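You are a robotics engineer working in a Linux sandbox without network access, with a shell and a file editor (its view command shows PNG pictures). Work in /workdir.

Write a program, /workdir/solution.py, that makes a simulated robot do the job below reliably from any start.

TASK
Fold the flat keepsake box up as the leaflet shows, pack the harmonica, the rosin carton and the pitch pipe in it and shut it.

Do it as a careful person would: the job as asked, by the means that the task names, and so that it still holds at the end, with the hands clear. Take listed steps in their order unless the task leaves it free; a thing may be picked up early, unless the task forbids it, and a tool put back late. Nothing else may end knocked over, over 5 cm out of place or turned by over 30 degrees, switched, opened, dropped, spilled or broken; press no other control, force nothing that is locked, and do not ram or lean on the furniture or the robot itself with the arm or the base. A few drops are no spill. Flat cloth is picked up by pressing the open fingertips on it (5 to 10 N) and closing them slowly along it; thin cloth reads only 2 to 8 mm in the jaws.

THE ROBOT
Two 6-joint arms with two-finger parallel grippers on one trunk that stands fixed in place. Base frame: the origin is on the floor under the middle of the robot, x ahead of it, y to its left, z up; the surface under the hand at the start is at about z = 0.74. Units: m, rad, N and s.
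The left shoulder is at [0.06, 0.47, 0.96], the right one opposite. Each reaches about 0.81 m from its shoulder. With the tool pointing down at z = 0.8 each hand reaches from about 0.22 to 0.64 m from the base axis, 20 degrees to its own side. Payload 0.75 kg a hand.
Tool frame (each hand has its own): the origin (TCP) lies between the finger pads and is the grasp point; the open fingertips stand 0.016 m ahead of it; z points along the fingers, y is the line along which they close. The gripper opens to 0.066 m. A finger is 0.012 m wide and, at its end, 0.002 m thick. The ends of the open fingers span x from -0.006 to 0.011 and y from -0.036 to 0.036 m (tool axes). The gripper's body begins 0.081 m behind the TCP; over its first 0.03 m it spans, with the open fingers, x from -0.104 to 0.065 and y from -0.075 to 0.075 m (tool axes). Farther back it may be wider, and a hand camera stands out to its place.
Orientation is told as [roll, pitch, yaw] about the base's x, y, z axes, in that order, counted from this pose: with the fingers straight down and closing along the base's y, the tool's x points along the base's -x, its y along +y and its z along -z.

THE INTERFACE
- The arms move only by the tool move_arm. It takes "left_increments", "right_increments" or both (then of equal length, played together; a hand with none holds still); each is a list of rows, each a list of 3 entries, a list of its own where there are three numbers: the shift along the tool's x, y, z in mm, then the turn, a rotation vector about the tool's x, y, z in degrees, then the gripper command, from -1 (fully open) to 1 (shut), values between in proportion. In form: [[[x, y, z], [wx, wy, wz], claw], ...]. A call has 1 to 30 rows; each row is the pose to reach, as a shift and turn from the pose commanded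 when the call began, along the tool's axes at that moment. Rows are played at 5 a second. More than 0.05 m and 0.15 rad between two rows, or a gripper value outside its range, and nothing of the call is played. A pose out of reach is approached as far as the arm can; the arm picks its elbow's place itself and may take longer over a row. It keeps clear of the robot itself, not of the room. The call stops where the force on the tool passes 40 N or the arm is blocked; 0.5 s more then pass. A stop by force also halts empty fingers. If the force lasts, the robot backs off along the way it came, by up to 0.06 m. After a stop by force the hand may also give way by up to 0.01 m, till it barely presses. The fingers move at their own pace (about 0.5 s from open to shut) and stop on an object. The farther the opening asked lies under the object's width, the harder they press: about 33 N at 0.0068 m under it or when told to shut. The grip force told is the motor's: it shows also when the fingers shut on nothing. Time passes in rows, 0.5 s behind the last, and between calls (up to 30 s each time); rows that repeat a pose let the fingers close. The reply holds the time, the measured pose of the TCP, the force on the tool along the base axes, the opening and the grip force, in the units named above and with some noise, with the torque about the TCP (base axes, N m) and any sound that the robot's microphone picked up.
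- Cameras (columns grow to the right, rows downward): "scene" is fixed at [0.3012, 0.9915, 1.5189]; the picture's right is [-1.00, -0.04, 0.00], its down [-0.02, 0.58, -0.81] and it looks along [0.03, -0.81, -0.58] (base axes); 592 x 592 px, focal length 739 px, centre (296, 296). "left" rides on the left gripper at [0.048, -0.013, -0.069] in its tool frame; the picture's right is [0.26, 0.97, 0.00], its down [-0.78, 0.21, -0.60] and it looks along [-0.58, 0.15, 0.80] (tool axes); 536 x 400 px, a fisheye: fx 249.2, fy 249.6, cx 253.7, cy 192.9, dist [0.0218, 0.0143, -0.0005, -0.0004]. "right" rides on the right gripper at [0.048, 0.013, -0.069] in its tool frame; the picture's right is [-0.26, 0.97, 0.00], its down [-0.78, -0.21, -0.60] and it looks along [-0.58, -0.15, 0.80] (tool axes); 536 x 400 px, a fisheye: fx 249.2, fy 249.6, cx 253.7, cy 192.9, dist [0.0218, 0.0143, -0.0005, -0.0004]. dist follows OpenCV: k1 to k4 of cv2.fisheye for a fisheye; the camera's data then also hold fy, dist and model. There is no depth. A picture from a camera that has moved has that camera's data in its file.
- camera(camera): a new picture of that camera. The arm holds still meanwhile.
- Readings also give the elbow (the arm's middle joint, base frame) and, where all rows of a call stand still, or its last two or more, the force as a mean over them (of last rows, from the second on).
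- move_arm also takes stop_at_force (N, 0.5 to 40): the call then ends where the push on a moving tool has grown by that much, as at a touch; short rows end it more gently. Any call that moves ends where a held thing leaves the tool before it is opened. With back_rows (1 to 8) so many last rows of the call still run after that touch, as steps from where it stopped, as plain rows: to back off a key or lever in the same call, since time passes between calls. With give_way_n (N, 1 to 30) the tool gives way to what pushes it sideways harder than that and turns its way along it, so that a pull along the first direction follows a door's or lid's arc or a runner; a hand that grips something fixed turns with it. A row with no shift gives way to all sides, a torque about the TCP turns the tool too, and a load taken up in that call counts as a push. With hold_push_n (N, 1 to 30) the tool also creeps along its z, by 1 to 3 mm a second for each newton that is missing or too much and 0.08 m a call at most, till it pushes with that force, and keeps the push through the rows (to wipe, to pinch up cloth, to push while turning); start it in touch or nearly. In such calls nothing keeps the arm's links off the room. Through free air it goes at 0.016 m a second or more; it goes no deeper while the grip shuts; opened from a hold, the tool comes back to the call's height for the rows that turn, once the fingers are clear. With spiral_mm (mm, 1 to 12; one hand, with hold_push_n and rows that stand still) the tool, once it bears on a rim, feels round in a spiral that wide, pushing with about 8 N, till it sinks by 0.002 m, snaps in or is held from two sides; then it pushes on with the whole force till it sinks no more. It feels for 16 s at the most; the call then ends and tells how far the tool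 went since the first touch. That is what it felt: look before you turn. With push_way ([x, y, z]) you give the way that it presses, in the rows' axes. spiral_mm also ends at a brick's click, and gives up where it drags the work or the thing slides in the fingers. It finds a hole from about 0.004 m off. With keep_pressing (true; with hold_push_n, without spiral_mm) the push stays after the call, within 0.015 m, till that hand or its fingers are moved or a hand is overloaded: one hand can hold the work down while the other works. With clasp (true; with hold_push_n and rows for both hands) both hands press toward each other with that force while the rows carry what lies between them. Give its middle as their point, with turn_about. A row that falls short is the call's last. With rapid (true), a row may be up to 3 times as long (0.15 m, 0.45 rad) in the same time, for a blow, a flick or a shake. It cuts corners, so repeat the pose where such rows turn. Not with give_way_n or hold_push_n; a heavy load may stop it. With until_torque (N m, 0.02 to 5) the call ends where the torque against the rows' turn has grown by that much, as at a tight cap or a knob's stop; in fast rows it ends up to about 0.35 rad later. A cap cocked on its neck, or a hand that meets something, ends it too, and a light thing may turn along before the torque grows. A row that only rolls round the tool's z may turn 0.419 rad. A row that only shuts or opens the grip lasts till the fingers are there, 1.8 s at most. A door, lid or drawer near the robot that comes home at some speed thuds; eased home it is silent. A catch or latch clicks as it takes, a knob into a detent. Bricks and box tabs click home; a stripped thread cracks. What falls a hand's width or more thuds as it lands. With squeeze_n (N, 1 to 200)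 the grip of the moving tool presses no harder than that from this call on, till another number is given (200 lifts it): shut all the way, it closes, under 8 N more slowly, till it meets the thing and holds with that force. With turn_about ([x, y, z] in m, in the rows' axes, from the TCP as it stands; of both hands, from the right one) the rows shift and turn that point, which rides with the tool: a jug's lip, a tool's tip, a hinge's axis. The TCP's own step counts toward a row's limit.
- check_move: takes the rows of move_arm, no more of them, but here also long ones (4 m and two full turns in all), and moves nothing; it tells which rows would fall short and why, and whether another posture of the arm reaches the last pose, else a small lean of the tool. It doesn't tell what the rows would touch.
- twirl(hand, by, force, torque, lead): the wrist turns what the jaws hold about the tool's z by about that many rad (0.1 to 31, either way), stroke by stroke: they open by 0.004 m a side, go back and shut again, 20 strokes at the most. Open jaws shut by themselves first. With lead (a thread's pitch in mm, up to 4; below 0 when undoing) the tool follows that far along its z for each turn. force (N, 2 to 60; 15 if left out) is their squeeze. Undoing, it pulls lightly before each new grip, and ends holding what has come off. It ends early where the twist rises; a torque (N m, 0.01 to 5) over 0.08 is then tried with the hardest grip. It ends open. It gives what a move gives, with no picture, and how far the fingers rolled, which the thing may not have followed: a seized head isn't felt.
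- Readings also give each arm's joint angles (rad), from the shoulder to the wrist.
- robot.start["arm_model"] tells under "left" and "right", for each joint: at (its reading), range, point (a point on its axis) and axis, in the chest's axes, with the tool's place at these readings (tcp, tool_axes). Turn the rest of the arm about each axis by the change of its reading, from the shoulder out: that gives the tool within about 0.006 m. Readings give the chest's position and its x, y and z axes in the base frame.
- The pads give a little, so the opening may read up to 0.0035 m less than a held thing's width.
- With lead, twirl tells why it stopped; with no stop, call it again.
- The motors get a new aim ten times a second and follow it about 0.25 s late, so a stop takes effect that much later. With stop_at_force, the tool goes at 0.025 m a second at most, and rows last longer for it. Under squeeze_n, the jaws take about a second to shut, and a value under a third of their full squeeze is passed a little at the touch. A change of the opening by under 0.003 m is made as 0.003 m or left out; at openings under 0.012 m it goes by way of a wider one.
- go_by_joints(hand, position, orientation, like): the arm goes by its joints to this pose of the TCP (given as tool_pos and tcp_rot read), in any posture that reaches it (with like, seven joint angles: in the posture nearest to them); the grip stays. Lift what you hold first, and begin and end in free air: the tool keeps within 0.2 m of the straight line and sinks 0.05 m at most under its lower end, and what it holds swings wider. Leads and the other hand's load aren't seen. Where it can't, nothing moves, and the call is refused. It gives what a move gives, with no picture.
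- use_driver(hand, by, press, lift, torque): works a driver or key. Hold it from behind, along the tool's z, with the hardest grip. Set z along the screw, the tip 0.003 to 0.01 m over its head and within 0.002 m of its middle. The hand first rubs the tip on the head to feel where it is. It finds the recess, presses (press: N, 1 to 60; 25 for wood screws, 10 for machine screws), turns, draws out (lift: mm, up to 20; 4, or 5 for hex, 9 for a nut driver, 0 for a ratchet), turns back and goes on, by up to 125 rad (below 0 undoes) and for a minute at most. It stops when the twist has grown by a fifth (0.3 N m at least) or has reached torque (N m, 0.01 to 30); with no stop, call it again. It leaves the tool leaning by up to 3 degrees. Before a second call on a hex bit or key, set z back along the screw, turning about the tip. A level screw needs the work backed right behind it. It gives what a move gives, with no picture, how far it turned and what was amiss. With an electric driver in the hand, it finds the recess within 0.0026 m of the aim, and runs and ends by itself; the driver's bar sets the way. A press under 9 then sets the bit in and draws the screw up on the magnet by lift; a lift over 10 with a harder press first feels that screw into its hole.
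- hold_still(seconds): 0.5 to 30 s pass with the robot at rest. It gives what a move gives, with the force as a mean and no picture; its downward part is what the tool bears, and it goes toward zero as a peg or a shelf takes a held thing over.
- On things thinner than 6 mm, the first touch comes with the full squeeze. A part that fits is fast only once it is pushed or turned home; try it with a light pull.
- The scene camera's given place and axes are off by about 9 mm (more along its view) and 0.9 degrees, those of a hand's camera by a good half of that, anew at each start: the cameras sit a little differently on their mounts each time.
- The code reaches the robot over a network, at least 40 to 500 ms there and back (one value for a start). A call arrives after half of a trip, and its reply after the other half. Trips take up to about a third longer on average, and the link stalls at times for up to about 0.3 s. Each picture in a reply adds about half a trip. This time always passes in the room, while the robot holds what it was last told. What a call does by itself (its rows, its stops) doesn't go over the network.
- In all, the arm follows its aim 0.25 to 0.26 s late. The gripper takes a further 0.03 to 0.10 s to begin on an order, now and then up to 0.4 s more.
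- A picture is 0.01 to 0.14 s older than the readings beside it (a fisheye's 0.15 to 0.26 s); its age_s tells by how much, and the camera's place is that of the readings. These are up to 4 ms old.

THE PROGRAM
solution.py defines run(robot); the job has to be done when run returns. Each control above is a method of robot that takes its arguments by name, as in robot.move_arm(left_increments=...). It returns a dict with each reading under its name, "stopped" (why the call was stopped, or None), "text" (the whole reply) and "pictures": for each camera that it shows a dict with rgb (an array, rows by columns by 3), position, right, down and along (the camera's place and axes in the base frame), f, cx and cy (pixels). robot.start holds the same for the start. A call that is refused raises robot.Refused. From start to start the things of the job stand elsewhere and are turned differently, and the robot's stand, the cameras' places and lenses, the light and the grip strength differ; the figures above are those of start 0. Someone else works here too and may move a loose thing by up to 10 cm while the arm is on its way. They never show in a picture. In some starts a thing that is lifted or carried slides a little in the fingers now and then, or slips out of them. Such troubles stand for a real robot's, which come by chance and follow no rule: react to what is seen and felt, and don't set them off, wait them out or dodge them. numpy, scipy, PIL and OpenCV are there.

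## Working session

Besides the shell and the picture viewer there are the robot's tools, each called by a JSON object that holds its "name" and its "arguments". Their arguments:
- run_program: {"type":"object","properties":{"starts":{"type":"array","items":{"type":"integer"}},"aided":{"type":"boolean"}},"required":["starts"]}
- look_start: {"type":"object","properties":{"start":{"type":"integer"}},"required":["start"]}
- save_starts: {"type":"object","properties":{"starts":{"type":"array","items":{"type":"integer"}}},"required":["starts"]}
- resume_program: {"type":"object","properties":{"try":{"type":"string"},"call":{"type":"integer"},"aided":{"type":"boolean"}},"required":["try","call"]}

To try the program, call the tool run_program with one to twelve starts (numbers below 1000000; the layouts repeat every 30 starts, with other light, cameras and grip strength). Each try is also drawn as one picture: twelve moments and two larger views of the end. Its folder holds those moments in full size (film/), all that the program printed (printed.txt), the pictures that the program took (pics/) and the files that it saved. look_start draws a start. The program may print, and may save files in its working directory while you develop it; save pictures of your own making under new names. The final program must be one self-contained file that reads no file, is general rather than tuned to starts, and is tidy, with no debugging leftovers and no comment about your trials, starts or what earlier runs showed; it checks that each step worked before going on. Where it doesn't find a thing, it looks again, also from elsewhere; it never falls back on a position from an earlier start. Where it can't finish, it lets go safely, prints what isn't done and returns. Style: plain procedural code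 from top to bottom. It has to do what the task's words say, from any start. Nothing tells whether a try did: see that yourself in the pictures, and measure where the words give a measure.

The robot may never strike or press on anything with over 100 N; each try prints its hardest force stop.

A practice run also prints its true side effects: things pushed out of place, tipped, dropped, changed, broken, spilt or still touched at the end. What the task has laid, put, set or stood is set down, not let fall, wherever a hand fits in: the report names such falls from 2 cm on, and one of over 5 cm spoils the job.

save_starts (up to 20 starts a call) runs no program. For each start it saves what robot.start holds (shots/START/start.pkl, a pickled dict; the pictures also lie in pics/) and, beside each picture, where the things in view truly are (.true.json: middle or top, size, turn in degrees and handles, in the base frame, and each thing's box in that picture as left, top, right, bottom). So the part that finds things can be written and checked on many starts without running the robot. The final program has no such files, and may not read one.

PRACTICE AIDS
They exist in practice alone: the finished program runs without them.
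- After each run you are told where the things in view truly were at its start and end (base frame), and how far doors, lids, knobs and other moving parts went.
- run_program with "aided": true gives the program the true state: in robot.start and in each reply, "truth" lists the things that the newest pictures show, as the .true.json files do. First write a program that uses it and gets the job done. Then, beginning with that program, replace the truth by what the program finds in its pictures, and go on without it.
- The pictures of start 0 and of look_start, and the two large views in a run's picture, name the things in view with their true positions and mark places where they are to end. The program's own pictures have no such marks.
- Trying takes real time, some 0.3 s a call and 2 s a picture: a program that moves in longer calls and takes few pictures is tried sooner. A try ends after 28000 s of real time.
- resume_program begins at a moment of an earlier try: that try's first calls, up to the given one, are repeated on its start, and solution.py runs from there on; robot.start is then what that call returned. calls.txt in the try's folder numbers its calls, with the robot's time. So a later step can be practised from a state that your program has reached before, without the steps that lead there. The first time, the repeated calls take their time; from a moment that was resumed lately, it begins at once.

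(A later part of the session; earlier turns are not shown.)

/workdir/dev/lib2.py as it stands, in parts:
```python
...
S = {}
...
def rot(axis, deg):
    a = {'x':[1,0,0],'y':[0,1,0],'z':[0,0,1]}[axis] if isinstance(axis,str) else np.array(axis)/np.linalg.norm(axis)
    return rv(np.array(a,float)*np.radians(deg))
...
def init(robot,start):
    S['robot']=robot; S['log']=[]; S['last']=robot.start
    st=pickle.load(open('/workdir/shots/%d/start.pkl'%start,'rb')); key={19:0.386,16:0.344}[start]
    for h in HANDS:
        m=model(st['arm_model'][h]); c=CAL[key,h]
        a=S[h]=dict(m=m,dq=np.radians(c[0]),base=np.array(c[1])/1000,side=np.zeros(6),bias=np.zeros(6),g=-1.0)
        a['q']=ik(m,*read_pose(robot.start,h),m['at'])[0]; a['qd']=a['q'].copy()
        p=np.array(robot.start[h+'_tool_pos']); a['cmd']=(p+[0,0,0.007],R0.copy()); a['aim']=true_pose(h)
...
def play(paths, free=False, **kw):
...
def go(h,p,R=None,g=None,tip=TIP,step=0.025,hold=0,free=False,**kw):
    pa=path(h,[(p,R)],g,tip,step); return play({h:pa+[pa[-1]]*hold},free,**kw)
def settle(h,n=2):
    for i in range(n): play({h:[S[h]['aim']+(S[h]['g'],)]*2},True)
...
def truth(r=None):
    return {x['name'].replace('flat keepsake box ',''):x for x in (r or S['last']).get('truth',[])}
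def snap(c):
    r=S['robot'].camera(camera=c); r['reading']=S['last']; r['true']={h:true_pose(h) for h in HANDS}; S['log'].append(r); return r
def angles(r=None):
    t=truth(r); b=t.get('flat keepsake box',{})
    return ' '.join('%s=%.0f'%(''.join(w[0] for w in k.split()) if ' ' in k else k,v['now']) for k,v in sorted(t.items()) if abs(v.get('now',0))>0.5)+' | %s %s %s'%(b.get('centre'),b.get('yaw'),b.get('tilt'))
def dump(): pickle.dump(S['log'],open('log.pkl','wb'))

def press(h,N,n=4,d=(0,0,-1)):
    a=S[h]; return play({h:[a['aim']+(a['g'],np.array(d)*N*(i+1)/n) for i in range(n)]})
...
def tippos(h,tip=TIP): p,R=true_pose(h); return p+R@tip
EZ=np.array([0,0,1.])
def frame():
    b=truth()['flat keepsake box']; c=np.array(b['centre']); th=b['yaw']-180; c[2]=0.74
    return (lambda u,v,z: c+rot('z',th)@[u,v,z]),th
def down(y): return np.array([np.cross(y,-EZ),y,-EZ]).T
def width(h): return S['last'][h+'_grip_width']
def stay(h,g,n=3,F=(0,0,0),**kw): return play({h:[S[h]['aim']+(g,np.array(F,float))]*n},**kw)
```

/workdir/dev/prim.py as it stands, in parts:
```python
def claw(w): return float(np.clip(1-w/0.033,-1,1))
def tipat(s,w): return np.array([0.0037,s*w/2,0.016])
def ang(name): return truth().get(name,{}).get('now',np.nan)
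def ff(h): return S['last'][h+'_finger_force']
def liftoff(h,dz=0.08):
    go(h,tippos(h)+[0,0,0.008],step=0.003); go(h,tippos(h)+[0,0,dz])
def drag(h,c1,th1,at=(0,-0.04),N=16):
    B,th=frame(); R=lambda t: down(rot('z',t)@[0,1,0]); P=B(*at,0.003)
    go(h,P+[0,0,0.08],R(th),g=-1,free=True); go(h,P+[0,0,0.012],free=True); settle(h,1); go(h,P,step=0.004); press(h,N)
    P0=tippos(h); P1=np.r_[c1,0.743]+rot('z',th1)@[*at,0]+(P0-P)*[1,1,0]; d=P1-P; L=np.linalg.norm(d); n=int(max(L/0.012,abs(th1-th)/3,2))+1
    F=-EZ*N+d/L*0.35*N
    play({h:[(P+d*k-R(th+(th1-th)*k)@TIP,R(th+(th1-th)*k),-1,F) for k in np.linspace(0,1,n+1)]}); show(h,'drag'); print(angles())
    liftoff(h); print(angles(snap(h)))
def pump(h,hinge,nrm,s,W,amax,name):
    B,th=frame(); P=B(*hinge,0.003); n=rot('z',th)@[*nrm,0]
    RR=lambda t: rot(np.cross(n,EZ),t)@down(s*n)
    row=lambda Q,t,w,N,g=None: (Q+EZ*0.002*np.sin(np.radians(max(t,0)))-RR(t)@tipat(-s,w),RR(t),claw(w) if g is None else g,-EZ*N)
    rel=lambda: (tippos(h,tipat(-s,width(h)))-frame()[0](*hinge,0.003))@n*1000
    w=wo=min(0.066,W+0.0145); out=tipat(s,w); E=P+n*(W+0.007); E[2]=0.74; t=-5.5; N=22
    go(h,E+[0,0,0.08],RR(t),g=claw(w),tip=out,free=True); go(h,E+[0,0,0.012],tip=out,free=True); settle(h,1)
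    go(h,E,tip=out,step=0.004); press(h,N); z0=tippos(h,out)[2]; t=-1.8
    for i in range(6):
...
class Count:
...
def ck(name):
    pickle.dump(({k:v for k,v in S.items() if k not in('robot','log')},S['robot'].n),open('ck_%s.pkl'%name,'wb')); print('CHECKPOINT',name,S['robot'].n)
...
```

```bash
cd /workdir && for r in 007 008 009 010 011 012; do echo "== $r"; cat runs/${r}_start19/printed.txt | cut -c1-170 | head -24; done
```

```text
== 007
 r err [2.1 1.1 4.7] [ 0.4 -0.  -0.2] F [-15.8, -13.0, -1.2] w 0.066
 l err [ 0.7  0.  -0.2] [-0.  -0.4 -0.3] F [-4.7, 7.2, 3.8] w 0.0
 l err [ 0.4 -2.5  1.4] [-0.4  0.3  0.1] F [-6.4, 6.5, 3.1] w 0.0
 l err [ 5.9 -5.8 13.6] [-1.3 -1.3 -0.2] F [-7.3, 12.2, 24.2] w 0.0
 r err [-2.5 -0.2  0.6] [-0.2 -0.2  0.4] F [1.8, 1.1, 3.7] w 0.066
 r err [-0.3  0.6 -0.4] [0.1 0.1 0. ] F [-14.8, -12.3, 2.4] w 0.066
 r err [ 0.3 -0.7  4.6] [-0.2  0.1  0.2] F [-15.5, -13.7, 12.3] w 0.066
 r err [ 6.3 -2.2  3.8] [ 0.3 -0.4 -0.7] F [16.6, 12.9, -1.7] w 0.0656
 | [0.391, -0.034, 0.741] 179.0 0
5 r err [ 2.5 -3.3 -0.4] [ 0.1 -0.1 -0.6] F [17.1, 13.0, -4.6] w 0.0658
 | [0.391, -0.034, 0.741] 178.0 0
10 r err [-2.5 -2.6 -4.5] [-0.8  0.6  0.1] F [-0.8, -0.5, -6.1] w 0.066
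 | [0.391, -0.034, 0.741] 178.0 0
20 r err [-1.2 -1.2 -6.3] [-0.8  0.6  0.2] F [10.9, 9.3, -6.7] w 0.066
 | [0.392, -0.034, 0.741] 178.0 0
30 r err [-0.7 -0.4 -4.8] [-0.7  0.5  0.2] F [16.1, 13.2, -7.7] w 0.066
 | [0.392, -0.034, 0.741] 178.0 0
45 r err [ 0.7 -1.7 -4.8] [-0.3  0.2  0.2] F [15.7, 13.9, -5.7] w 0.066
 | [0.392, -0.034, 0.741] 178.0 0
60 r err [ 0.  -1.6 -4.9] [-0.3  0.4  0.2] F [15.3, 14.1, -6.4] w 0.066
 | [0.392, -0.034, 0.741] 178.0 0
90 r err [ 0.8 -1.4 -2.9] [-0.3  0.3 -0.1] F [12.8, 12.5, -5.5] w 0.066
 | [0.392, -0.034, 0.741] 178.0 0
 | [0.392, -0.034, 0.741] 178.0 0
== 008
STOPPED stopped in row 4 (right hand): the force on the tool passed its limit at 44 N (the readings are from after the stop); the commanded pose is now the measured one
STOPPED stopped in row 4 (right hand): the force on the tool passed its limit at 57 N (the readings are from after the stop); the commanded pose is now the measured one
STOPPED stopped in row 4 (right hand): the force on the tool passed its limit at 55 N (the readings are from after the stop); the commanded pose is now the measured one
STOPPED stopped in row 4 (right hand): the force on the tool passed its limit at 48 N (the readings are from after the stop); the commanded pose is now the measured one
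STOPPED stopped in row 4 (right hand): the force on the tool passed its limit at 53 N (the readings are from after the stop); the commanded pose is now the measured one
STOPPED stopped in row 4 (right hand): the force on the tool passed its limit at 52 N (the readings are from after the stop); the commanded pose is now the measured one
STOPPED stopped in row 4 (right hand): the force on the tool passed its limit at 46 N (the readings are from after the stop); the commanded pose is now the measured one
STOPPED stopped in row 4 (right hand): the force on the tool passed its limit at 50 N (the readings are from after the stop); the commanded pose is now the measured one
STOPPED stopped in row 4 (right hand): the force on the tool passed its limit at 52 N (the readings are from after the stop); the commanded pose is now the measured one
STOPPED stopped in row 3 (right hand): the force on the tool passed its limit at 52 N (the readings are from after the stop); the commanded pose is now the measured one
STOPPED stopped in row 4 (right hand): the force on the tool passed its limit at 56 N (the readings are from after the stop); the commanded pose is now the measured one
STOPPED stopped in row 4 (right hand): the force on the tool passed its limit at 61 N (the readings are from after the stop); the commanded pose is now the measured one
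STOPPED stopped in row 4 (right hand): the force on the tool passed its limit at 54 N (the readings are from after the stop); the commanded pose is now the measured one
STOPPED stopped in row 3 (right hand): the force on the tool passed its limit at 62 N (the readings are from after the stop); the commanded pose is now the measured one
STOPPED stopped in row 3 (right hand): the force on the tool passed its limit at 43 N (the readings are from after the stop); the commanded pose is now the measured one
== 009
 r err [1.9 0.5 4.3] [ 0.4 -0.3 -0.2] F [-17.7, -12.0, -1.1] w 0.066
 l err [ 1.3 -0.6  0.2] [ 0.  -0.2  0.3] F [-4.6, 7.5, 1.9] w 0.0
 l err [ 0.  -1.7  1.9] [-0.3  0.  -0.5] F [-6.3, 7.6, 9.8] w 0.0
 l err [ 0.2 -2.   1.7] [-0.2 -0.2 -0.7] F [-0.2, 1.2, 13.6] w 0.0
 | [0.387, -0.028, 0.741] 178.0 0
 r err [-2.1  1.1 -0.6] [-0.1  0.5  0.2] F [-4.6, -2.9, 4.0] w 0.066
 r err [-0.9  0.5 -1.5] [-0.3 -0.1  0.4] F [10.7, 7.4, -4.3] w 0.066
 r err [0.  1.1 2.6] [ 0.4 -0.3  0. ] F [-6.9, -5.0, 3.8] w 0.066
 r err [ 3.  -2.2 -0.1] [ 0.5 -0.1 -0.3] F [21.9, 13.5, -6.1] w 0.066
 | [0.386, -0.028, 0.741] 178.0 0
5 r err [ 1.8 -3.8 -3.3] [ 0.2 -0.1 -0.2] F [21.1, 13.9, -9.1] w 0.066
ls=1 | [0.385, -0.028, 0.741] 177.0 0
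10 r err [ 1.7 -4.7 -5.6] [ 0.  -0.  -0.2] F [13.8, 8.8, -9.1] w 0.066
ls=3 | [0.385, -0.029, 0.742] 177.0 0
20 r err [-1.3 -0.1 -3. ] [-0.1 -0.  -0. ] F [16.7, 12.9, -8.4] w 0.066
ls=1 | [0.385, -0.029, 0.741] 177.0 0
30 r err [-1.2 -0.6 -3. ] [-0.2  0.   0. ] F [13.8, 10.6, -7.0] w 0.066
ls=1 | [0.385, -0.029, 0.741] 177.0 0
45 r err [-1.8  0.  -3.2] [-0.1  0.3  0.1] F [17.1, 12.1, -6.3] w 0.066
ls=1 | [0.385, -0.029, 0.741] 177.0 0
60 r err [-1.3 -0.6 -1.6] [-0.1  0.3  0. ] F [17.1, 13.3, -6.1] w 0.066
ls=1 | [0.385, -0.029, 0.741] 177.0 0
90 r err [-2.1  0.4 -1.6] [-0.3  0.2 -0.1] F [15.6, 11.6, -4.8] w 0.066
ls=1 | [0.385, -0.029, 0.741] 177.0 0
== 010
Traceback (most recent call last):
  File "solution.py", line 112, in run
    go('right',B(0.149,-0.05,0.1),RR,tip=far,free=True); show('right')
    ~~^^^^^^^^^^^^^^^^^^^^^^^^^^^^^^^^^^^^^^^^^^^^^^^^^
  File "solution.py", line 90, in go
    pa=path(h,[(p,R)],g,tip,step); return play({h:pa+[pa[-1]]*hold},free,**kw)
                                          ~~~~^^^^^^^^^^^^^^^^^^^^^^^^^^^^^^^^
  File "solution.py", line 55, in play
    if not ok: raise Exception('unreachable %s %s %s'%(h,p*1000,qn))
               ^^^^^^^^^^^^^^^^^^^^^^^^^^^^^^^^^^^^^^^^^^^^^^^^^^^^^
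Exception: unreachable right [494.1 -71.5 877.3] [ 0.6  1.1  0.4  0.4  1.7 -0.7]
== 011
 l err [ 2.2 -1.8  2.2] [-0.1 -0.8 -0.7] F [3.1, -2.6, 16.6] w 0.0
 | [0.387, -0.028, 0.741] 178.0 0
 r err [ 1.  -1.2 20. ] [-0.1 -0.1 -0.1] F [0.3, 1.5, 4.5] w 0.066
 r err [ 0.9 -1.3 28.9] [-0.1 -0.1 -0.1] F [0.2, 0.5, 3.7] w 0.066
 r err [ 0.4 -3.5 27. ] [-0.3  0.1 -0.2] F [-3.3, -7.8, 4.5] w 0.066
 | [0.387, -0.027, 0.741] 178.0 0
 r err [11.4 -4.8 29.5] [-0.5 -0.9  0. ] F [-1.0, -4.3, 1.1] w 0.066
2 [-131.9  -52.4   31. ]  | [0.387, -0.027, 0.741] 178.0 0
5 [-132.1  -52.3   33.3]  | [0.387, -0.027, 0.741] 178.0 0
8 [-130.1  -51.2   37.1]  | [0.387, -0.027, 0.741] 178.0 0
 | [0.387, -0.027, 0.741] 178.0 0
11 [-130.2  -51.4   39.5]  | [0.387, -0.027, 0.741] 178.0 0
14 [-130.5  -51.8   41.6]  | [0.387, -0.027, 0.741] 178.0 0
 | [0.387, -0.027, 0.741] 178.0 0
17 [-129.3  -52.8   43. ]  | [0.387, -0.027, 0.741] 178.0 0
20 [-129.3  -51.3   45.5]  | [0.387, -0.027, 0.741] 178.0 0
 | [0.387, -0.027, 0.741] 178.0 0
23 [-128.1  -51.2   47.5]  | [0.387, -0.027, 0.741] 178.0 0
26 [-127.5  -51.6   50.6]  | [0.387, -0.027, 0.741] 178.0 0
29 [-126.3  -50.8   53.1]  | [0.387, -0.027, 0.741] 178.0 0
32 [-124.7  -50.7   54.8]  | [0.387, -0.027, 0.741] 178.0 0
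 | [0.387, -0.027, 0.741] 178.0 0
35 [-122.9  -51.4   57.6]  | [0.387, -0.027, 0.741] 178.0 0
38 [-121.8  -51.3   59.6]  | [0.387, -0.027, 0.741] 178.0 0
== 012
 r err [-1.5 -1.4 -4.1] [-0.2  0.2 -0. ] F [14.9, 11.8, -6.0] w 0.066
 r err [ 0.7 -1.7 -0.6] [-0.3 -0.5  0.5] F [6.3, 5.6, 10.3] w 0.066
 | [0.386, -0.026, 0.741] 179.0 0
 r err [-0.3 -2.1 -0.7] [-0.6 -0.3  0.6] F [1.9, 1.8, 10.5] w 0.0592
5.5  | [0.387, -0.026, 0.741] 178.0 0
 | [0.387, -0.026, 0.741] 178.0 0
1 r err [ 1.1 -4.3 -0.4] [-0.7 -0.5  0.1] F [2.8, 2.8, 2.3] w 0.056
4.2 ls=3 | [0.385, -0.027, 0.741] 178.0 0
-1 r err [-0.9 -5.1 -1.2] [-1.  -0.2  0.3] F [9.6, 6.0, 3.8] w 0.0428
0.0 ls=1 | [0.384, -0.027, 0.741] 178.0 0
-3 r err [-0.7 -5.3 -1.6] [-0.9 -0.2  0.4] F [9.4, 7.3, 2.0] w 0.0246
0.8 ls=1 | [0.386, -0.027, 0.741] 178.0 0
ls=1 | [0.387, -0.027, 0.741] 178.0 0
-5 r err [-0.1 -5.4 -2.1] [-0.9 -0.2  0.6] F [12.2, 9.4, 1.0] w 0.0
19.7 ls=1 | [0.391, -0.026, 0.741] 177.0 0
-7 r err [ 4.6 -8.1 -1.1] [-0.7 -0.2  0.2] F [11.8, 7.4, -0.8] w 0.0
19.1 ls=1 | [0.384, -0.028, 0.741] 177.0 0
-9 r err [ 4.5 -8.1 -1. ] [-0.6  0.2 -0. ] F [9.4, 6.5, 2.0] w 0.0
19.5 ls=1 | [0.384, -0.028, 0.741] 177.0 0
ls=1 | [0.384, -0.028, 0.741] 177.0 0
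-11 r err [ 4.1 -8.5 -1.1] [-0.5  0.1 -0. ] F [11.5, 7.9, 0.3] w 0.0
19.5 ls=1 | [0.384, -0.028, 0.741] 177.0 0
-13 r err [ 4.1 -8.3 -1.1] [-0.5  0.2 -0.3] F [11.7, 6.9, -0.8] w 0.0
19.6 ls=1 | [0.384, -0.028, 0.741] 177.0 0
```

```bash
cd /workdir && for r in 015 017 018 019 020; do echo "== $r"; cat runs/${r}_start19/printed.txt | cut -c1-130 | head -42; done
```

```text
== 015
 r err [-0.1  0.7 -0.2] [0.1 0.1 0.2] F [-5.7, -9.8, 2.2] w 0.066
 r err [ 1.6 -2.2 -1.2] [ 0.4  0.3 -0.6] F [4.2, 5.4, 17.5] w 0.0556
17.2  | [0.384, -0.026, 0.741] 179.0 0
P [-88.3 -30.8   3. ]
52 r err [  3.8  -8.7 -15.9] [-2.4 -2.1  0.8] F [-13.5, -14.1, 5.6] w 0.0
24.7  | [0.381, -0.027, 0.742] 179.0 0
open  | [0.382, -0.026, 0.741] 179.0 0
 | [0.382, -0.026, 0.742] 179.0 0
 r err [-0.1  0.5  0.1] [0.  0.1 0.1] F [-4.2, -10.2, 2.3] w 0.0656
 r err [-3.2 -1.5 -1.3] [-0.1  0.3 -0.2] F [0.4, -0.8, 13.4] w 0.0452
16.8  | [0.38, -0.026, 0.741] 179.0 0
P [-98.2 -30.    3. ]
52 r err [  3.6  -9.3 -15.9] [-2.6 -2.1  0.8] F [-11.1, -12.7, 5.5] w 0.0
11.9  | [0.377, -0.027, 0.742] 180.0 0
open  | [0.381, -0.025, 0.741] 179.0 0
 | [0.381, -0.025, 0.742] 179.0 0
 r err [ 0.  -0.1  0.7] [-0.2  0.2 -0.4] F [-2.2, -7.7, 1.9] w 0.066
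 r err [-2.9  0.3 -1.3] [0.2 0.3 0.4] F [0.1, -0.6, 14.6] w 0.0528
16.9  | [0.38, -0.025, 0.741] 179.0 0
P [-89.1 -27.9   3. ]
20 r err [-1.   0.5 -1.7] [-0.2 -1.1  0.6] F [-7.2, -9.9, 15.6] w 0.0476
18.2 rs=22 | [0.382, -0.025, 0.741] 179.0 0
open rs=5 | [0.383, -0.024, 0.742] 179.0 0
rs=5 | [0.383, -0.024, 0.742] 179.0 0
 r err [ 0.5  1.1 -0.6] [ 0.  -0.2  0.5] F [-5.3, -10.7, 2.4] w 0.0656
 r err [-15.8   4.4  -0.3] [-0.1  1.2  0. ] F [-8.3, -7.7, 18.8] w 0.0
3.6 rs=1 | [0.401, -0.022, 0.743] 178.0 1
P [-116.7  -23.9    3. ]
35 r err [ 0.6  0.1 -0.5] [-0.3 -1.3  0.6] F [-5.9, -6.4, 17.1] w 0.0
0.1 rs=1 | [0.401, -0.022, 0.743] 178.0 1
open rbe=1 rlw=1 rs=1 | [0.419, -0.015, 0.743] 177.0 1
rbe=1 rlw=1 rs=4 | [0.419, -0.017, 0.742] 178.0 0
 r err [ 0.   0.7 -0.9] [ 0.2  0.3 -0.4] F [-5.3, -7.6, 3.7] w 0.066
 r err [-16.3   5.5   0.2] [0.  1.1 0.4] F [-5.6, -3.6, 18.0] w 0.0
24.6 rbe=1 rlw=1 rs=1 | [0.438, -0.014, 0.743] 177.0 1
P [-112.6  -21.1    3. ]
Traceback (most recent call last):
  File "solution.py", line 130, in run
== 017
(-1, 20, 12, 0) a0 0.0 z 0.4 0.5 t -1.0 -1.0 w 62.0 f 9.7 -> w 44.8 f 1.0 a 0.1 [1.6, 1.4, 11.7] [0.382, -0.027, 0.741]
(-0.5, 20, 12, 0) a0 0.1 z 0.6 0.7 t -0.7 -0.8 w 61.6 f 9.7 -> w 45.6 f 1.3 a 0.0 [2.1, 1.7, 12.2] [0.376, -0.028, 0.741]
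(0, 20, 12, 0) a0 0.0 z 1.0 1.1 t -0.3 -0.3 w 61.8 f 9.6 -> w 44.2 f 1.7 a 0.0 [2.1, -2.0, 16.4] [0.371, -0.029, 0.741]
(-1.5, 14, 12, 0) a0 0.0 z 7.4 7.2 t -1.9 -1.9 w 0.0 f 0.2 -> w 0.0 f 0.0 a 0.0 [-6.2, -10.4, 2.6] [0.367, -0.03, 0.742]
(-2, 20, 12, 15) a0 0.0 z 7.7 7.7 t -1.8 -1.9 w 0.0 f 25.3 -> w 0.0 f 24.9 a 0.0 [-6.4, -12.9, 2.5] [0.367, -0.03, 0.742]
(-2, 20, 12, -15) a0 0.0 z 6.5 6.6 t -2.0 -2.1 w 0.0 f 0.1 -> w 0.0 f 0.1 a 0.0 [-5.4, -8.3, 2.9] [0.367, -0.03, 0.742]
(-2, 20, 12, -30) a0 0.0 z 24.3 24.3 t -3.1 -2.9 w 0.0 f 0.1 -> w 0.0 f 0.1 a 0.0 [-5.3, -7.9, 3.4] [0.367, -0.03, 0.742]
(-2, 20, 12, 30) a0 0.0 z 4.6 3.4 t -1.8 -1.9 w 0.0 f 0.0 -> w 0.0 f 0.1 a 0.0 [-7.0, -17.8, 3.9] [0.367, -0.03, 0.742]
w 0.0  | [0.367, -0.03, 0.742] 180.0 0
50 w 0.0 [-9.7, -11.9, 4.6]  | [0.367, -0.03, 0.742] 180.0 0
Traceback (most recent call last):
  File "solution.py", line 147, in run
    go(h,tippos(h)+S[h]['aim'][1]@[0,0,-0.06]); go(h,B(-0.117,-0.06,0.07),RR(-2)); print('rest',angles(snap(h)))
    ~~^^^^^^^^^^^^^^^^^^^^^^^^^^^^^^^^^^^^^^^^
  File "solution.py", line 90, in go
    pa=path(h,[(p,R)],g,tip,step); return play({h:pa+[pa[-1]]*hold},free,**kw)
                                          ~~~~^^^^^^^^^^^^^^^^^^^^^^^^^^^^^^^^
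  File "solution.py", line 55, in play
    if not ok: raise Exception('unreachable %s %s %s'%(h,p*1000,qn))
               ^^^^^^^^^^^^^^^^^^^^^^^^^^^^^^^^^^^^^^^^^^^^^^^^^^^^^
Exception: unreachable right [292.2 -12.7 842.5] [ 0.9  1.2  0.4  0.6  2.  -0.5]
== 018
seat t -2.7 true -2.4 e -0.16
seat t -2.1 true -1.8 e 0.52
w 0.0592
stroke 0.0274 9.9 [-5.2, -3.7, 3.1]
rest 9.9 rs=10 | [0.383, -0.029, 0.741] 179.0 0
closed 0.0466 10.7
stroke 50 0.0444 59.2 [-10.6, -9.8, 18.9]
rest 25.1 rs=25 | [0.387, -0.027, 0.742] 179.0 0
closed 0.0422 26.2
stroke 50 0.0406 75.3 [-10.0, -6.8, 16.0]
rest 35.6 rs=36 | [0.386, -0.027, 0.741] 179.0 0
STOPPED stopped in row 2 (right hand): the held thing left the tool; the commanded pose is now the measured one
closed 0.0032 83.8
stroke 15 0.0028 97.5 [-6.4, -7.9, 4.6]
rest 50.8 rs=51 | [0.386, -0.027, 0.741] 179.0 0
closed 0.0022 88.4
stroke 30 0.0042 109.9 [-8.1, -8.3, 8.3]
rest 57.8 rs=58 | [0.386, -0.026, 0.741] 179.0 0
closed 0.0022 89.1
stroke 42 0.0116 112.5 [-8.8, -7.8, 15.0]
rest 60.8 rs=61 | [0.383, -0.025, 0.741] 179.0 0
closed 0.0022 89.0
stroke 52 0.0162 116.2 [-7.6, -7.0, 20.3]
end bw=-1 rbe=1 rlw=1 rs=64 | [0.39, -0.023, 0.742] 177.0 0
bw=-1 rbe=1 rlw=1 rs=64 | [0.39, -0.023, 0.742] 177.0 0
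bw=-1 rbe=1 rlw=1 rs=64 | [0.39, -0.023, 0.742] 177.0 0
== 019
drag r err [-0.9 -3.7 -1. ] [-0.8  0.   1. ] F [3.3, 7.0, 2.0] w 0.066
 | [0.392, -0.173, 0.741] 179.0 0
 | [0.392, -0.173, 0.742] 179.0 0
seat t -2.5 true -3.1 e 0.19
left side w 0.0438
stroke 0.0016 0.9 [0.1, 0.4, 13.0]
rest ls=4 | [0.381, -0.176, 0.742] 179.0 0
w 0.0644
wide 0.0194 0.0 7.6 [0.2, 1.2, 15.0]
  w 11.4 13.4 f 0.0 a 7.6 [-8.   1.8 -0.1]
  w 4.0 2.4 f 0.1 a 7.6 [-7.4  1.4 -0. ]
rest fw=1 lfe=1 ls=8 | [0.357, -0.177, 0.742] -179.0 0
tilted 9.9
  w 58.0 55.6 f 0.1 a 9.9 [-12.4  -2.1  -0.4]
  w 50.0 48.2 f 0.1 a 9.9 [-12.9  -1.6  -0.3]
  w 42.0 42.8 f 0.1 a 9.9 [-12.5  -1.6  -0.2]
  w 34.0 35.4 f 0.1 a 9.9 [-12.8  -0.7  -0.2]
  w 26.0 23.8 f 0.0 a 9.9 [-12.4  -0.2  -0.3]
  w 18.0 18.4 f 0.0 a 9.9 [-12.1  -0.2  -0.3]
  w 10.0 8.0 f 0.1 a 9.9 [-12.6  -0.8  -0.1]
  w 7.8 11.0 f 0.0 a 9.9 [-12.7  -0.8   0. ]
end lfe=1 ls=10 | [0.336, -0.177, 0.742] -177.0 0
Traceback (most recent call last):
  File "solution.py", line 169, in run
    pump(h,(-0.0915,-0.02),(-1,0),1,0.0515,165,'right side')
    ~~~~^^^^^^^^^^^^^^^^^^^^^^^^^^^^^^^^^^^^^^^^^^^^^^^^^^^^
  File "solution.py", line 140, in pump
    go(h,E+[0,0,0.08],RR(t),g=claw(w),tip=out,free=True); go(h,E+[0,0,0.012],tip=out,free=True); settle(h,1)
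                                                          ~~^^^^^^^^^^^^^^^^^^^^^^^^^^^^^^^^^^^
  File "solution.py", line 97, in go
    pa=path(h,[(p,R)],g,tip,step); return play({h:pa+[pa[-1]]*hold},free,**kw)
                                          ~~~~^^^^^^^^^^^^^^^^^^^^^^^^^^^^^^^^
  File "solution.py", line 76, in play
    if 'out of reach' in r['text']: raise Exception([l for l in r['text'].split('\n') if 'out of reach' in l])
                                    ^^^^^^^^^^^^^^^^^^^^^^^^^^^^^^^^^^^^^^^^^^^^^^^^^^^^^^^^^^^^^^^^^^^^^^^^^^
Exception: ["right hand out of reach, approached as far as the arm can: row 1 (row 1: the arm would meet the robot's body; short b
== 020
drag r err [-1.9 -3.3 -0.9] [-0.8  0.   1.1] F [5.7, 9.9, 6.2] w 0.066
 | [0.396, -0.175, 0.741] 178.0 0
 | [0.396, -0.176, 0.742] 178.0 0
seat t -1.8 true -2.1 e 0.29
seat t -1.1 true -1.3 e 0.19
seat t -0.4 true -0.9 e 0.06
seat t 0.3 true -0.2 e 0.06
seat t 1.0 true 0.5 e 0.76
left side w 0.0 0.0 e 0.07 in 5.4
lift 0.0 -0.0 in 5.1
stroke 0.0 -0.0 in 5.4 [-1.9, -0.9, 27.5]
LOST
seat t -1.8 true -1.8 e 0.70
right side w 0.0588 0.049 e 1.14 in -0.2
lift 0.0468 13.7 in 0.9
stroke 0.0468 46.1 in -1.8 [-14.2, -6.3, 29.5]
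rest 18.5 in -1.6
closed 0.047 12.2 18.5
stroke 0.0452 65.5 in -3.1 [-14.8, -9.5, 29.1]
rest 31.1 in -1.8
closed 0.0404 12.1 33.4
stroke 0.0376 82.1 in -4.4 [-9.6, -5.4, 27.6]
rest 38.9 in -3.0
STOPPED stopped in row 3 (right hand): the held thing left the tool; the commanded pose is now the measured one
STOPPED stopped in row 3 (right hand): the held thing left the tool; the commanded pose is now the measured one
STOPPED stopped in row 3 (right hand): the held thing left the tool; the commanded pose is now the measured one
closed 0.0024 13.3 87.8
pinch 0.015 113.8 fw=1 ls=1 rs=114 | [0.4, -0.178, 0.742] 177.0 0
back 77.3
rest 60.9
tilted 94.1 in -45.7
  w 54.0 51.2 f 0.0 a 110.1 in -45.6 [-14.2, -6.9, 30.1]
  w 42.0 38.4 f 0.0 a 124.7 in -45.8 [-14.9, -7.0, 31.0]
  w 30.0 27.8 f 0.0 a 138.4 in -46.2 [-16.0, -8.8, 31.1]
STOPPED stopped in row 3 (right hand): the force on the tool passed its limit at 40 N (the readings are from after the stop); the 
  w 18.0 20.8 f 16.9 a 149.5 in -45.3 [4.2, 1.6, -0.2]
STOPPED stopped in row 3 (right hand): the held thing left the tool; the commanded pose is now the measured one
  w 16.6 17.6 f 3.0 a 155.3 in -45.5 [-6.6, -3.7, 3.5]
end lbe=1 ls=1 rbe=-36 rfe=-36 rs=86 | [0.397, -0.184, 0.742] 177.0 0
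```

```bash
cd /workdir && python3 - <<'E'
s=open('dev/prim.py').read()
a=s.index('def pump'); b=s.index('def pin')
new='''def pump(h,hinge,nrm,s,W,amax,name,tmax=50,strokes=5,rest=0.0):
    for k in range(strokes):
        B,th=frame(); P=B(*hinge,0.003); n=rot('z',th)@[*nrm,0]; sn=lambda a: np.sin(np.radians(a)); cs=lambda a: np.cos(np.radians(a))
        RR=lambda t: rot(np.cross(n,EZ),t)@down(s*n)
        row=lambda t,w,N,m=0: (Q+EZ*0.002*sn(max(t,0))-RR(t)@tipat(-s,w),RR(t),claw(w-m),-EZ*N)
        rel=lambda: (tippos(h,tipat(-s,width(h)))-frame()[0](*hinge,0.003))@n*1000
        d=min(W-0.005,0.066-W*cs(rest)-0.003*sn(rest)-0.007); Q=P-n*d; w=0.066; out=tipat(s,w); inn=tipat(-s,w); N=20; t=0
        if rest<8:
            E=Q+n*w; E[2]=0.74; t=-5.5
            go(h,E+[0,0,0.06],RR(t),g=-1,tip=out,free=True); go(h,E+[0,0,0.012],tip=out,free=True); settle(h,1)
            go(h,E,tip=out,step=0.004); press(h,N); z0=tippos(h,out)[2]; t=-2.5; log=[]
            for i in range(10):
                play({h:[(E-RR(t)@out,RR(t),-1,-EZ*N)]*2}); e=(tippos(h,out)[2]-z0)*1000; log.append('%.1f/%.2f'%(t,e))
                if 0.35<e<1.0: break
                t+=0.5 if e<=0.35 else (0.6-e)/1.15
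            print('seat',*log); Q=S[h]['aim'][0]+S[h]['aim'][1]@inn; Q[2]=0.743
        else:
            go(h,Q+[0,0,0.005],RR(0),g=-1,tip=inn,step=0.008,free=True); go(h,Q,tip=inn); press(h,N)
        in0=rel(); log=[]; wc=d+W*cs(rest)+0.003*sn(rest)
        while rest<35 and w>wc-0.012:
            w-=0.004; play({h:[row(t,min(w+0.001,width(h)),N,min(w+0.001,width(h))-w)]*2},squeeze_n=15); log.append('%.0f/%.1f/%.0f'%(w*1000,width(h)*1000,ff(h)))
            if width(h)>w+0.0025 and ff(h)>9:
                stay(h,claw(w-0.003),2,-EZ*N); w1=width(h); log.append('=%.1f/%.0f'%(w1*1000,ff(h)))
                if w1>w+0.001: break
        if rest<35:
            wc=width(h)+0.0007; d=wc-W*cs(rest)-0.003*sn(rest); print('close',*log,'in %.1f %.1f'%(in0,rel()),'d %.1f'%(d*1000))
        h0=W*sn(rest); rows=[]
        for tt in np.r_[t+np.array([0.4,1,2,3.5]),np.arange(5,tmax+0.1,3)]:
            b=np.degrees(np.arcsin(min(0.98,(h0+d*sn(tt))/W))); b=min(b,amax-tt); w=min(0.066,d*cs(tt)+W*cs(b)+0.003*sn(b))
            rows.append(row(tt,w,N-3*tt/50,0.006*cs(b)**2))
        top=tt+b; r=play({h:rows[:6]}); a1=ang(name); r=play({h:rows[6:]},squeeze_n=18)
        print(name,'lift %.1f top %.0f plan %.0f w %.1f/%.1f f %.0f in %.1f'%(a1,ang(name),top,width(h)*1000,w*1000,ff(h),rel()),r[h+'_ft_force'])
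        lost=width(h)<w-0.005 and rest<35
        if b>62 and top<amax:
            top=min(amax,tt+90) if d<0.035 else amax; end=(d*sn(180-top)+0.003)/sn(180-top+tt)
            r=play({h:[row(tt,x,17) for x in np.linspace(w,end,2+int((w-end)/0.004))]},squeeze_n=25); w=end
            print('  top %.0f plan %.0f w %.1f/%.1f f %.0f in %.1f'%(ang(name),top,width(h)*1000,w*1000,ff(h),rel()),r[h+'_ft_force'])
        w=width(h); m=2+int((0.066-w)/0.006)
        play({h:[row(tt,x,14) for x in np.linspace(min(w+0.004,0.066),0.066,m)]+[row(x,0.066,10) for x in np.linspace(tt-4,0,10)]})
        go(h,tippos(h,inn)+[0,0,0.006],tip=inn,step=0.003)
        if not lost: rest=max(0.2*top,0.66*(top-20))
        print('  rest %.0f plan %.0f'%(ang(name),rest),'LOST' if lost else '',truth()['flat keepsake box']['centre'])
        if top>=amax-0.1: break
    liftoff(h); print('end',angles(snap(h))); return True

'''
open('dev/prim.py','w').write(s[:a]+new+s[b:])
E
cat > dev/e14.py <<'E'
def run(robot):
    init(Count(robot),19); h='right'
    drag(h,(0.40,-0.215),0)
    pump(h,(0.0915,-0.02),(1,0),-1,0.0515,158,'left side'); ck('far')
    pump(h,(-0.0915,-0.02),(-1,0),1,0.0515,158,'right side'); ck('sides')
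    dump()
E
cat dev/lib2.py dev/prim.py dev/e14.py > solution.py; python3 dev/dry.py 19 0.4 -0.2 0
```

```text
dry ok 252 moves
```

{"name": "run_program", "arguments": {"starts": [19], "aided": true}}

```text
start 19: the program crashed; ended at 156 s after 98 calls; force stops 0; side effects: none; picture: runs/022_start19/film.png
truly, at the start (base frame, m): flat keepsake box middle [0.386, -0.026, 0.741], turned 179.0 degrees; harmonica middle [0.341, 0.387, 0.749], turned -59.0 degrees; flat keepsake box inside top [0.386, -0.027, 0.743], turned 179.0 degrees; rosin carton middle [0.276, 0.246, 0.749], turned -162.0 degrees; pitch pipe middle [0.443, 0.278, 0.748], turned 76.0 degrees; flat keepsake box right side middle [0.269, -0.023, 0.741], turned to 0.0 degrees (shut 90.0, open 0.0); flat keepsake box right front ear middle [0.272, 0.1, 0.741], turned to -0.0 degrees (shut 90.0, open 0.0); flat keepsake box front wall middle [0.389, 0.097, 0.741], turned to -0.0 degrees (shut 90.0, open 0.0); flat keepsake box wall top middle [0.39, 0.125, 0.741], turned to -0.0 degrees (shut 90.0, open 0.0); flat keepsake box inner wall middle [0.39, 0.154, 0.741], turned to 0.0 degrees (shut 90.0, open 0.0); flat keepsake box right back ear middle [0.266, -0.144, 0.741], turned to 0.0 degrees (shut 90.0, open 0.0); flat keepsake box back wall middle [0.383, -0.148, 0.741], turned to -0.0 degrees (shut 90.0, open 0.0); flat keepsake box left side middle [0.503, -0.029, 0.741], turned to 0.0 degrees (shut 90.0, open 0.0); flat keepsake box left front ear middle [0.506, 0.094, 0.741], turned to -0.0 degrees (shut 90.0, open 0.0); flat keepsake box left back ear middle [0.5, -0.15, 0.741], turned to 0.0 degrees (shut 90.0, open 0.0); flat keepsake box right lid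 wing middle [0.272, -0.265, 0.741], turned to 0.0 degrees (shut 90.0, open 0.0)
truly, at the end (base frame, m): flat keepsake box middle [0.294, -0.219, 0.742], turned -178.0 degrees; harmonica middle [0.341, 0.387, 0.749], turned -59.0 degrees; flat keepsake box inside top [0.294, -0.22, 0.743], turned -178.0 degrees; rosin carton middle [0.276, 0.246, 0.749], turned -162.0 degrees; pitch pipe middle [0.443, 0.278, 0.748], turned 76.0 degrees; flat keepsake box right side middle [0.177, -0.223, 0.742], turned to 0.0 degrees (shut 90.0, open 0.0); flat keepsake box right back ear middle [0.182, -0.344, 0.742], turned to 0.0 degrees (shut 90.0, open 0.0); flat keepsake box back wall middle [0.299, -0.341, 0.741], turned to -0.0 degrees (shut 90.0, open 0.0); flat keepsake box right front ear middle [0.173, -0.1, 0.742], turned to 0.0 degrees (shut 90.0, open 0.0); flat keepsake box front wall middle [0.29, -0.096, 0.742], turned to 0.1 degrees (shut 90.0, open 0.0); flat keepsake box wall top middle [0.289, -0.067, 0.742], turned to -0.0 degrees (shut 90.0, open 0.0); flat keepsake box left side middle [0.411, -0.214, 0.742], turned to 0.0 degrees (shut 90.0, open 0.0); flat keepsake box inner wall middle [0.288, -0.039, 0.742], turned to -0.0 degrees (shut 90.0, open 0.0); flat keepsake box left back ear middle [0.416, -0.336, 0.742], turned to 0.3 degrees (shut 90.0, open 0.0); flat keepsake box lid middle [0.303, -0.458, 0.741], turned to -0.0 degrees (shut 90.0, open 0.0); flat keepsake box left front ear middle [0.407, -0.092, 0.742], turned to 0.1 degrees (shut 90.0, open 0.0)
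truly, parts that move: flat keepsake box right side turns from 90 (shut) to 0 (open) degrees: 0 at the start, 0 to 0 on the way, 0 at the end; flat keepsake box right front ear turns from 90 (shut) to 0 (open) degrees: -0 at the start, -0 to -0 on the way, 0 at the end; flat keepsake box front wall turns from 90 (shut) to 0 (open) degrees: -0 at the start, -0 to 0.1 on the way, 0.1 at the end; flat keepsake box wall top turns from 90 (shut) to 0 (open) degrees: -0 at the start, -0 to -0 on the way, -0 at the end; flat keepsake box inner wall turns from 90 (shut) to 0 (open) degrees: 0 at the start, 0 to 0 on the way, -0 at the end; flat keepsake box right back ear turns from 90 (shut) to 0 (open) degrees: 0 at the start, 0 to 0.1 on the way, 0 at the end; flat keepsake box back wall turns from 90 (shut) to 0 (open) degrees: -0 at the start, -0 to -0 on the way, -0 at the end; flat keepsake box left side turns from 90 (shut) to 0 (open) degrees: 0 at the start, 0 to 9.4 on the way, 0 at the end
199, 0.741] 178.0 0
 | [0.397, -0.199, 0.742] 178.0 0
seat -2.5/-0.08 -2.0/-0.04 -1.5/0.71
close 62/62.4/1 58/60.2/7 54/56.2/3 50/52.6/4 46/47.6/5 in -8.4 5.5 d -3.2
left side lift 9.4 top -0 plan 47 w 40.8/49.2 f 0 in 9.8 [0.3, -0.4, 18.1]
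  rest -0 plan 0 LOST [0.378, -0.202, 0.742]
seat -2.5/-0.15 -2.0/0.02 -1.5/-0.01 -1.0/0.59
close 62/62.0/1 58/60.2/7 54/55.6/4 50/52.0/4 46/47.8/6 in -8.6 5.4 d -3.0
left side lift -0.0 top -0 plan 47 w 41.2/49.4 f 0 in 8.3 [4.1, 1.8, 12.9]
  rest 0 plan 0 LOST [0.359, -0.206, 0.742]
seat -2.5/-0.08 -2.0/0.34 -1.5/0.92
close 62/63.4/3 58/62.0/11 =57.6/9 54/57.6/9 50/53.2/6 46/47.8/7 in -9.3 5.3 d -3.0
left side lift -0.0 top -0 plan 47 w 40.8/49.4 f 0 in 9.8 [5.3, 2.0, 16.6]
  rest -0 plan 0 LOST [0.338, -0.21, 0.742]
seat -2.5/0.06 -2.0/0.38
close 62/62.8/4 58/59.2/4 54/55.8/5 50/51.2/5 46/47.6/4 in -9.3 5.8 d -3.2
left side lift -0.0 top -0 plan 47 w 41.8/49.2 f 0 in 9.8 [5.4, 2.9, 13.7]
  rest -0 plan 0 LOST [0.317, -0.213, 0.742]
seat -2.5/-0.02 -2.0/0.75
close 62/62.4/3 58/59.6/4 54/55.0/5 50/50.8/3 46/47.0/4 in -9.4 7.3 d -3.8
left side lift -0.0 top -0 plan 47 w 41.2/48.8 f 0 in 9.6 [4.2, 1.5, 16.5]
  rest 0 plan 0 LOST [0.294, -0.219, 0.742]
end  | [0.294, -0.219, 0.742] -178.0 0
CHECKPOINT far 97
Traceback (most recent call last):
  File "solution.py", line 217, in run
    pump(h,(-0.0915,-0.02),(-1,0),1,0.0515,158,'right side'); ck('sides')
    ~~~~^^^^^^^^^^^^^^^^^^^^^^^^^^^^^^^^^^^^^^^^^^^^^^^^^^^^
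  File "solution.py", line 146, in pump
    go(h,E+[0,0,0.06],RR(t),g=-1,tip=out,free=True); go(h,E+[0,0,0.012],tip=out,free=True); settle(h,1)
    ~~^^^^^^^^^^^^^^^^^^^^^^^^^^^^^^^^^^^^^^^^^^^^^
  File "solution.py", line 97, in go
    pa=path(h,[(p,R)],g,tip,step); return play({h:pa+[pa[-1]]*hold},free,**kw)
                                          ~~~~^^^^^^^^^^^^^^^^^^^^^^^^^^^^^^^^
  File "solution.py", line 76, in play
    if 'out of reach' in r['text']: raise Exception([l for l in r['text'].split('\n') if 'out of reach' in l])
                                    ^^^^^^^^^^^^^^^^^^^^^^^^^^^^^^^^^^^^^^^^^^^^^^^^^^^^^^^^^^^^^^^^^^^^^^^^^^
Exception: ["right hand out of reach, approached as far as the arm can: row 10 (row 10: the arm would meet the robot's body; short by 0.023 m and 0.017 rad)"]
```

```bash
cd /workdir && cat > dev/e15.py <<'E'
def run(robot):
    init(Count(robot),19); h='right'
    drag(h,(0.40,-0.215),0); ck('dragged'); rec=[]
    for u,sg,s,z in ((0.150,1,-1,0.74),(0.07,1,-1,0.743),(-0.150,-1,1,0.74),(-0.02,-1,1,0.743)):
        B,th=frame(); n=rot('z',th)@[sg,0,0]; RR=lambda t: rot(np.cross(n,EZ),t)@down(s*n); out=tipat(s,0.066); inn=tipat(-s,0.066)
        E=B(u,-0.02,0); E[2]=z; t=-6
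        go(h,E+[0,0,0.06],RR(t),g=-1,tip=out,free=True); go(h,E+[0,0,0.012],tip=out,free=True); settle(h,1); snap(h)
        go(h,E,tip=out,step=0.004); press(h,20); L=[]
        for t in np.r_[np.arange(-6,5.1,0.5),np.arange(4.5,-6.1,-0.5)]:
            r=play({h:[(E-RR(t)@out,RR(t),-1,-EZ*20)]*2}); o=tippos(h,out); i=tippos(h,inn)
            L.append([t,np.degrees(np.arcsin((o-i)[2]/0.066)),(o[2]-0.74)*1000,(i[2]-0.74)*1000,np.array(r[h+'_wrist_torque'])@np.cross(n,EZ),r[h+'_ft_force'][2],(o-E)@n*1000])
            if t in(-6,-3,0,3): snap(h)
        rec.append(L); liftoff(h)
    np.save('rock.npy',rec); dump()
E
cat dev/lib2.py dev/prim.py dev/e15.py > solution.py; python3 dev/dry.py 19 0.4 -0.2 0
```

```text
dry ok 216 moves
```

{"name": "run_program", "arguments": {"starts": [19], "aided": true}}

```text
start 19: the program ran to its end; ended at 272 s after 253 calls; force stops 2, the hardest at 41 N; side effects: none; picture: runs/023_start19/film.png
truly, at the start (base frame, m): flat keepsake box middle [0.386, -0.026, 0.741], turned 179.0 degrees; harmonica middle [0.341, 0.387, 0.749], turned -59.0 degrees; flat keepsake box inside top [0.386, -0.027, 0.743], turned 179.0 degrees; rosin carton middle [0.276, 0.246, 0.749], turned -162.0 degrees; pitch pipe middle [0.443, 0.278, 0.748], turned 76.0 degrees; flat keepsake box right side middle [0.269, -0.023, 0.741], turned to 0.0 degrees (shut 90.0, open 0.0); flat keepsake box right front ear middle [0.272, 0.1, 0.741], turned to -0.0 degrees (shut 90.0, open 0.0); flat keepsake box front wall middle [0.389, 0.097, 0.741], turned to -0.0 degrees (shut 90.0, open 0.0); flat keepsake box wall top middle [0.39, 0.125, 0.741], turned to -0.0 degrees (shut 90.0, open 0.0); flat keepsake box inner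 wall middle [0.39, 0.154, 0.741], turned to 0.0 degrees (shut 90.0, open 0.0); flat keepsake box right back ear middle [0.266, -0.144, 0.741], turned to 0.0 degrees (shut 90.0, open 0.0); flat keepsake box back wall middle [0.383, -0.148, 0.741], turned to -0.0 degrees (shut 90.0, open 0.0); flat keepsake box left side middle [0.503, -0.029, 0.741], turned to 0.0 degrees (shut 90.0, open 0.0); flat keepsake box left front ear middle [0.506, 0.094, 0.741], turned to -0.0 degrees (shut 90.0, open 0.0); flat keepsake box left back ear middle [0.5, -0.15, 0.741], turned to 0.0 degrees (shut 90.0, open 0.0); flat keepsake box right lid wing middle [0.272, -0.265, 0.741], turned to 0.0 degrees (shut 90.0, open 0.0)
truly, at the end (base frame, m): flat keepsake box middle [0.4, -0.196, 0.742], turned 177.0 degrees; harmonica middle [0.341, 0.387, 0.749], turned -59.0 degrees; flat keepsake box inside top [0.399, -0.198, 0.743], turned 177.0 degrees; rosin carton middle [0.276, 0.246, 0.749], turned -162.0 degrees; pitch pipe middle [0.443, 0.278, 0.748], turned 76.0 degrees; flat keepsake box back wall middle [0.394, -0.319, 0.741], turned to -0.0 degrees (shut 90.0, open 0.0); flat keepsake box left side middle [0.517, -0.202, 0.742], turned to 0.0 degrees (shut 90.0, open 0.0); flat keepsake box right side middle [0.283, -0.191, 0.742], turned to 0.0 degrees (shut 90.0, open 0.0); flat keepsake box front wall middle [0.405, -0.074, 0.742], turned to 0.0 degrees (shut 90.0, open 0.0); flat keepsake box left back ear middle [0.511, -0.324, 0.742], turned to 0.0 degrees (shut 90.0, open 0.0); flat keepsake box right back ear middle [0.277, -0.313, 0.742], turned to 0.0 degrees (shut 90.0, open 0.0); flat keepsake box wall top middle [0.407, -0.045, 0.742], turned to -0.0 degrees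 (shut 90.0, open 0.0); flat keepsake box left front ear middle [0.522, -0.08, 0.742], turned to -0.0 degrees (shut 90.0, open 0.0); flat keepsake box right front ear middle [0.288, -0.069, 0.742], turned to -0.0 degrees (shut 90.0, open 0.0); flat keepsake box inner wall middle [0.408, -0.017, 0.742], turned to -0.0 degrees (shut 90.0, open 0.0); flat keepsake box lid middle [0.388, -0.435, 0.741], turned to 0.0 degrees (shut 90.0, open 0.0)
truly, parts that move: flat keepsake box right side turns from 90 (shut) to 0 (open) degrees: 0 at the start, 0 to 0 on the way, 0 at the end; flat keepsake box right front ear turns from 90 (shut) to 0 (open) degrees: -0 at the start, -0 to -0 on the way, -0 at the end; flat keepsake box front wall turns from 90 (shut) to 0 (open) degrees: -0 at the start, -0 to -0 on the way, 0 at the end; flat keepsake box wall top turns from 90 (shut) to 0 (open) degrees: -0 at the start, -0 to -0 on the way, -0 at the end; flat keepsake box inner wall turns from 90 (shut) to 0 (open) degrees: 0 at the start, 0 to 0 on the way, -0 at the end; flat keepsake box right back ear turns from 90 (shut) to 0 (open) degrees: 0 at the start, 0 to 0 on the way, 0 at the end; flat keepsake box back wall turns from 90 (shut) to 0 (open) degrees: -0 at the start, -0 to -0 on the way, -0 at the end; flat keepsake box left side turns from 90 (shut) to 0 (open) degrees: 0 at the start, 0 to 0 on the way, 0 at the end
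drag r err [-0.2 -3.6 -1. ] [-0.6  0.   1.3] F [5.4, 8.4, 4.6] w 0.066
 | [0.398, -0.197, 0.741] 177.0 0
 | [0.399, -0.198, 0.742] 177.0 0
CHECKPOINT dragged 9
STOPPED stopped in row 2 (right hand): the force on the tool passed its limit at 40 N (the readings are from after the stop); the commanded pose is now the measured one
STOPPED stopped in row 2 (right hand): the force on the tool passed its limit at 41 N (the readings are from after the stop); the commanded pose is now the measured one
```

```bash
cd /workdir && python3 - <<'E'
import numpy as np
import matplotlib; matplotlib.use('Agg'); import matplotlib.pyplot as plt
r=np.load('runs/023_start19/rock.npy')
f,a=plt.subplots(4,4,figsize=(13,9))
for k in range(4):
    L=r[k]; a[0,k].plot(L[:,1],L[:,2],'.-',label='outer'); a[0,k].plot(L[:,1],L[:,3],'.-',label='inner'); a[1,k].plot(L[:,1],L[:,4],'.-'); a[2,k].plot(L[:,1],L[:,5],'.-'); a[3,k].plot(L[:,0],L[:,1]-L[:,0],'.-');a[3,k].plot(L[:,0],L[:,6],'.-')
    for j in range(4): a[j,k].grid()
plt.tight_layout(); plt.savefig('v/a.png',dpi=80)
E
```

```text
Traceback (most recent call last):
  File "<stdin>", line 2, in <module>
ModuleNotFoundError: No module named 'matplotlib'
```

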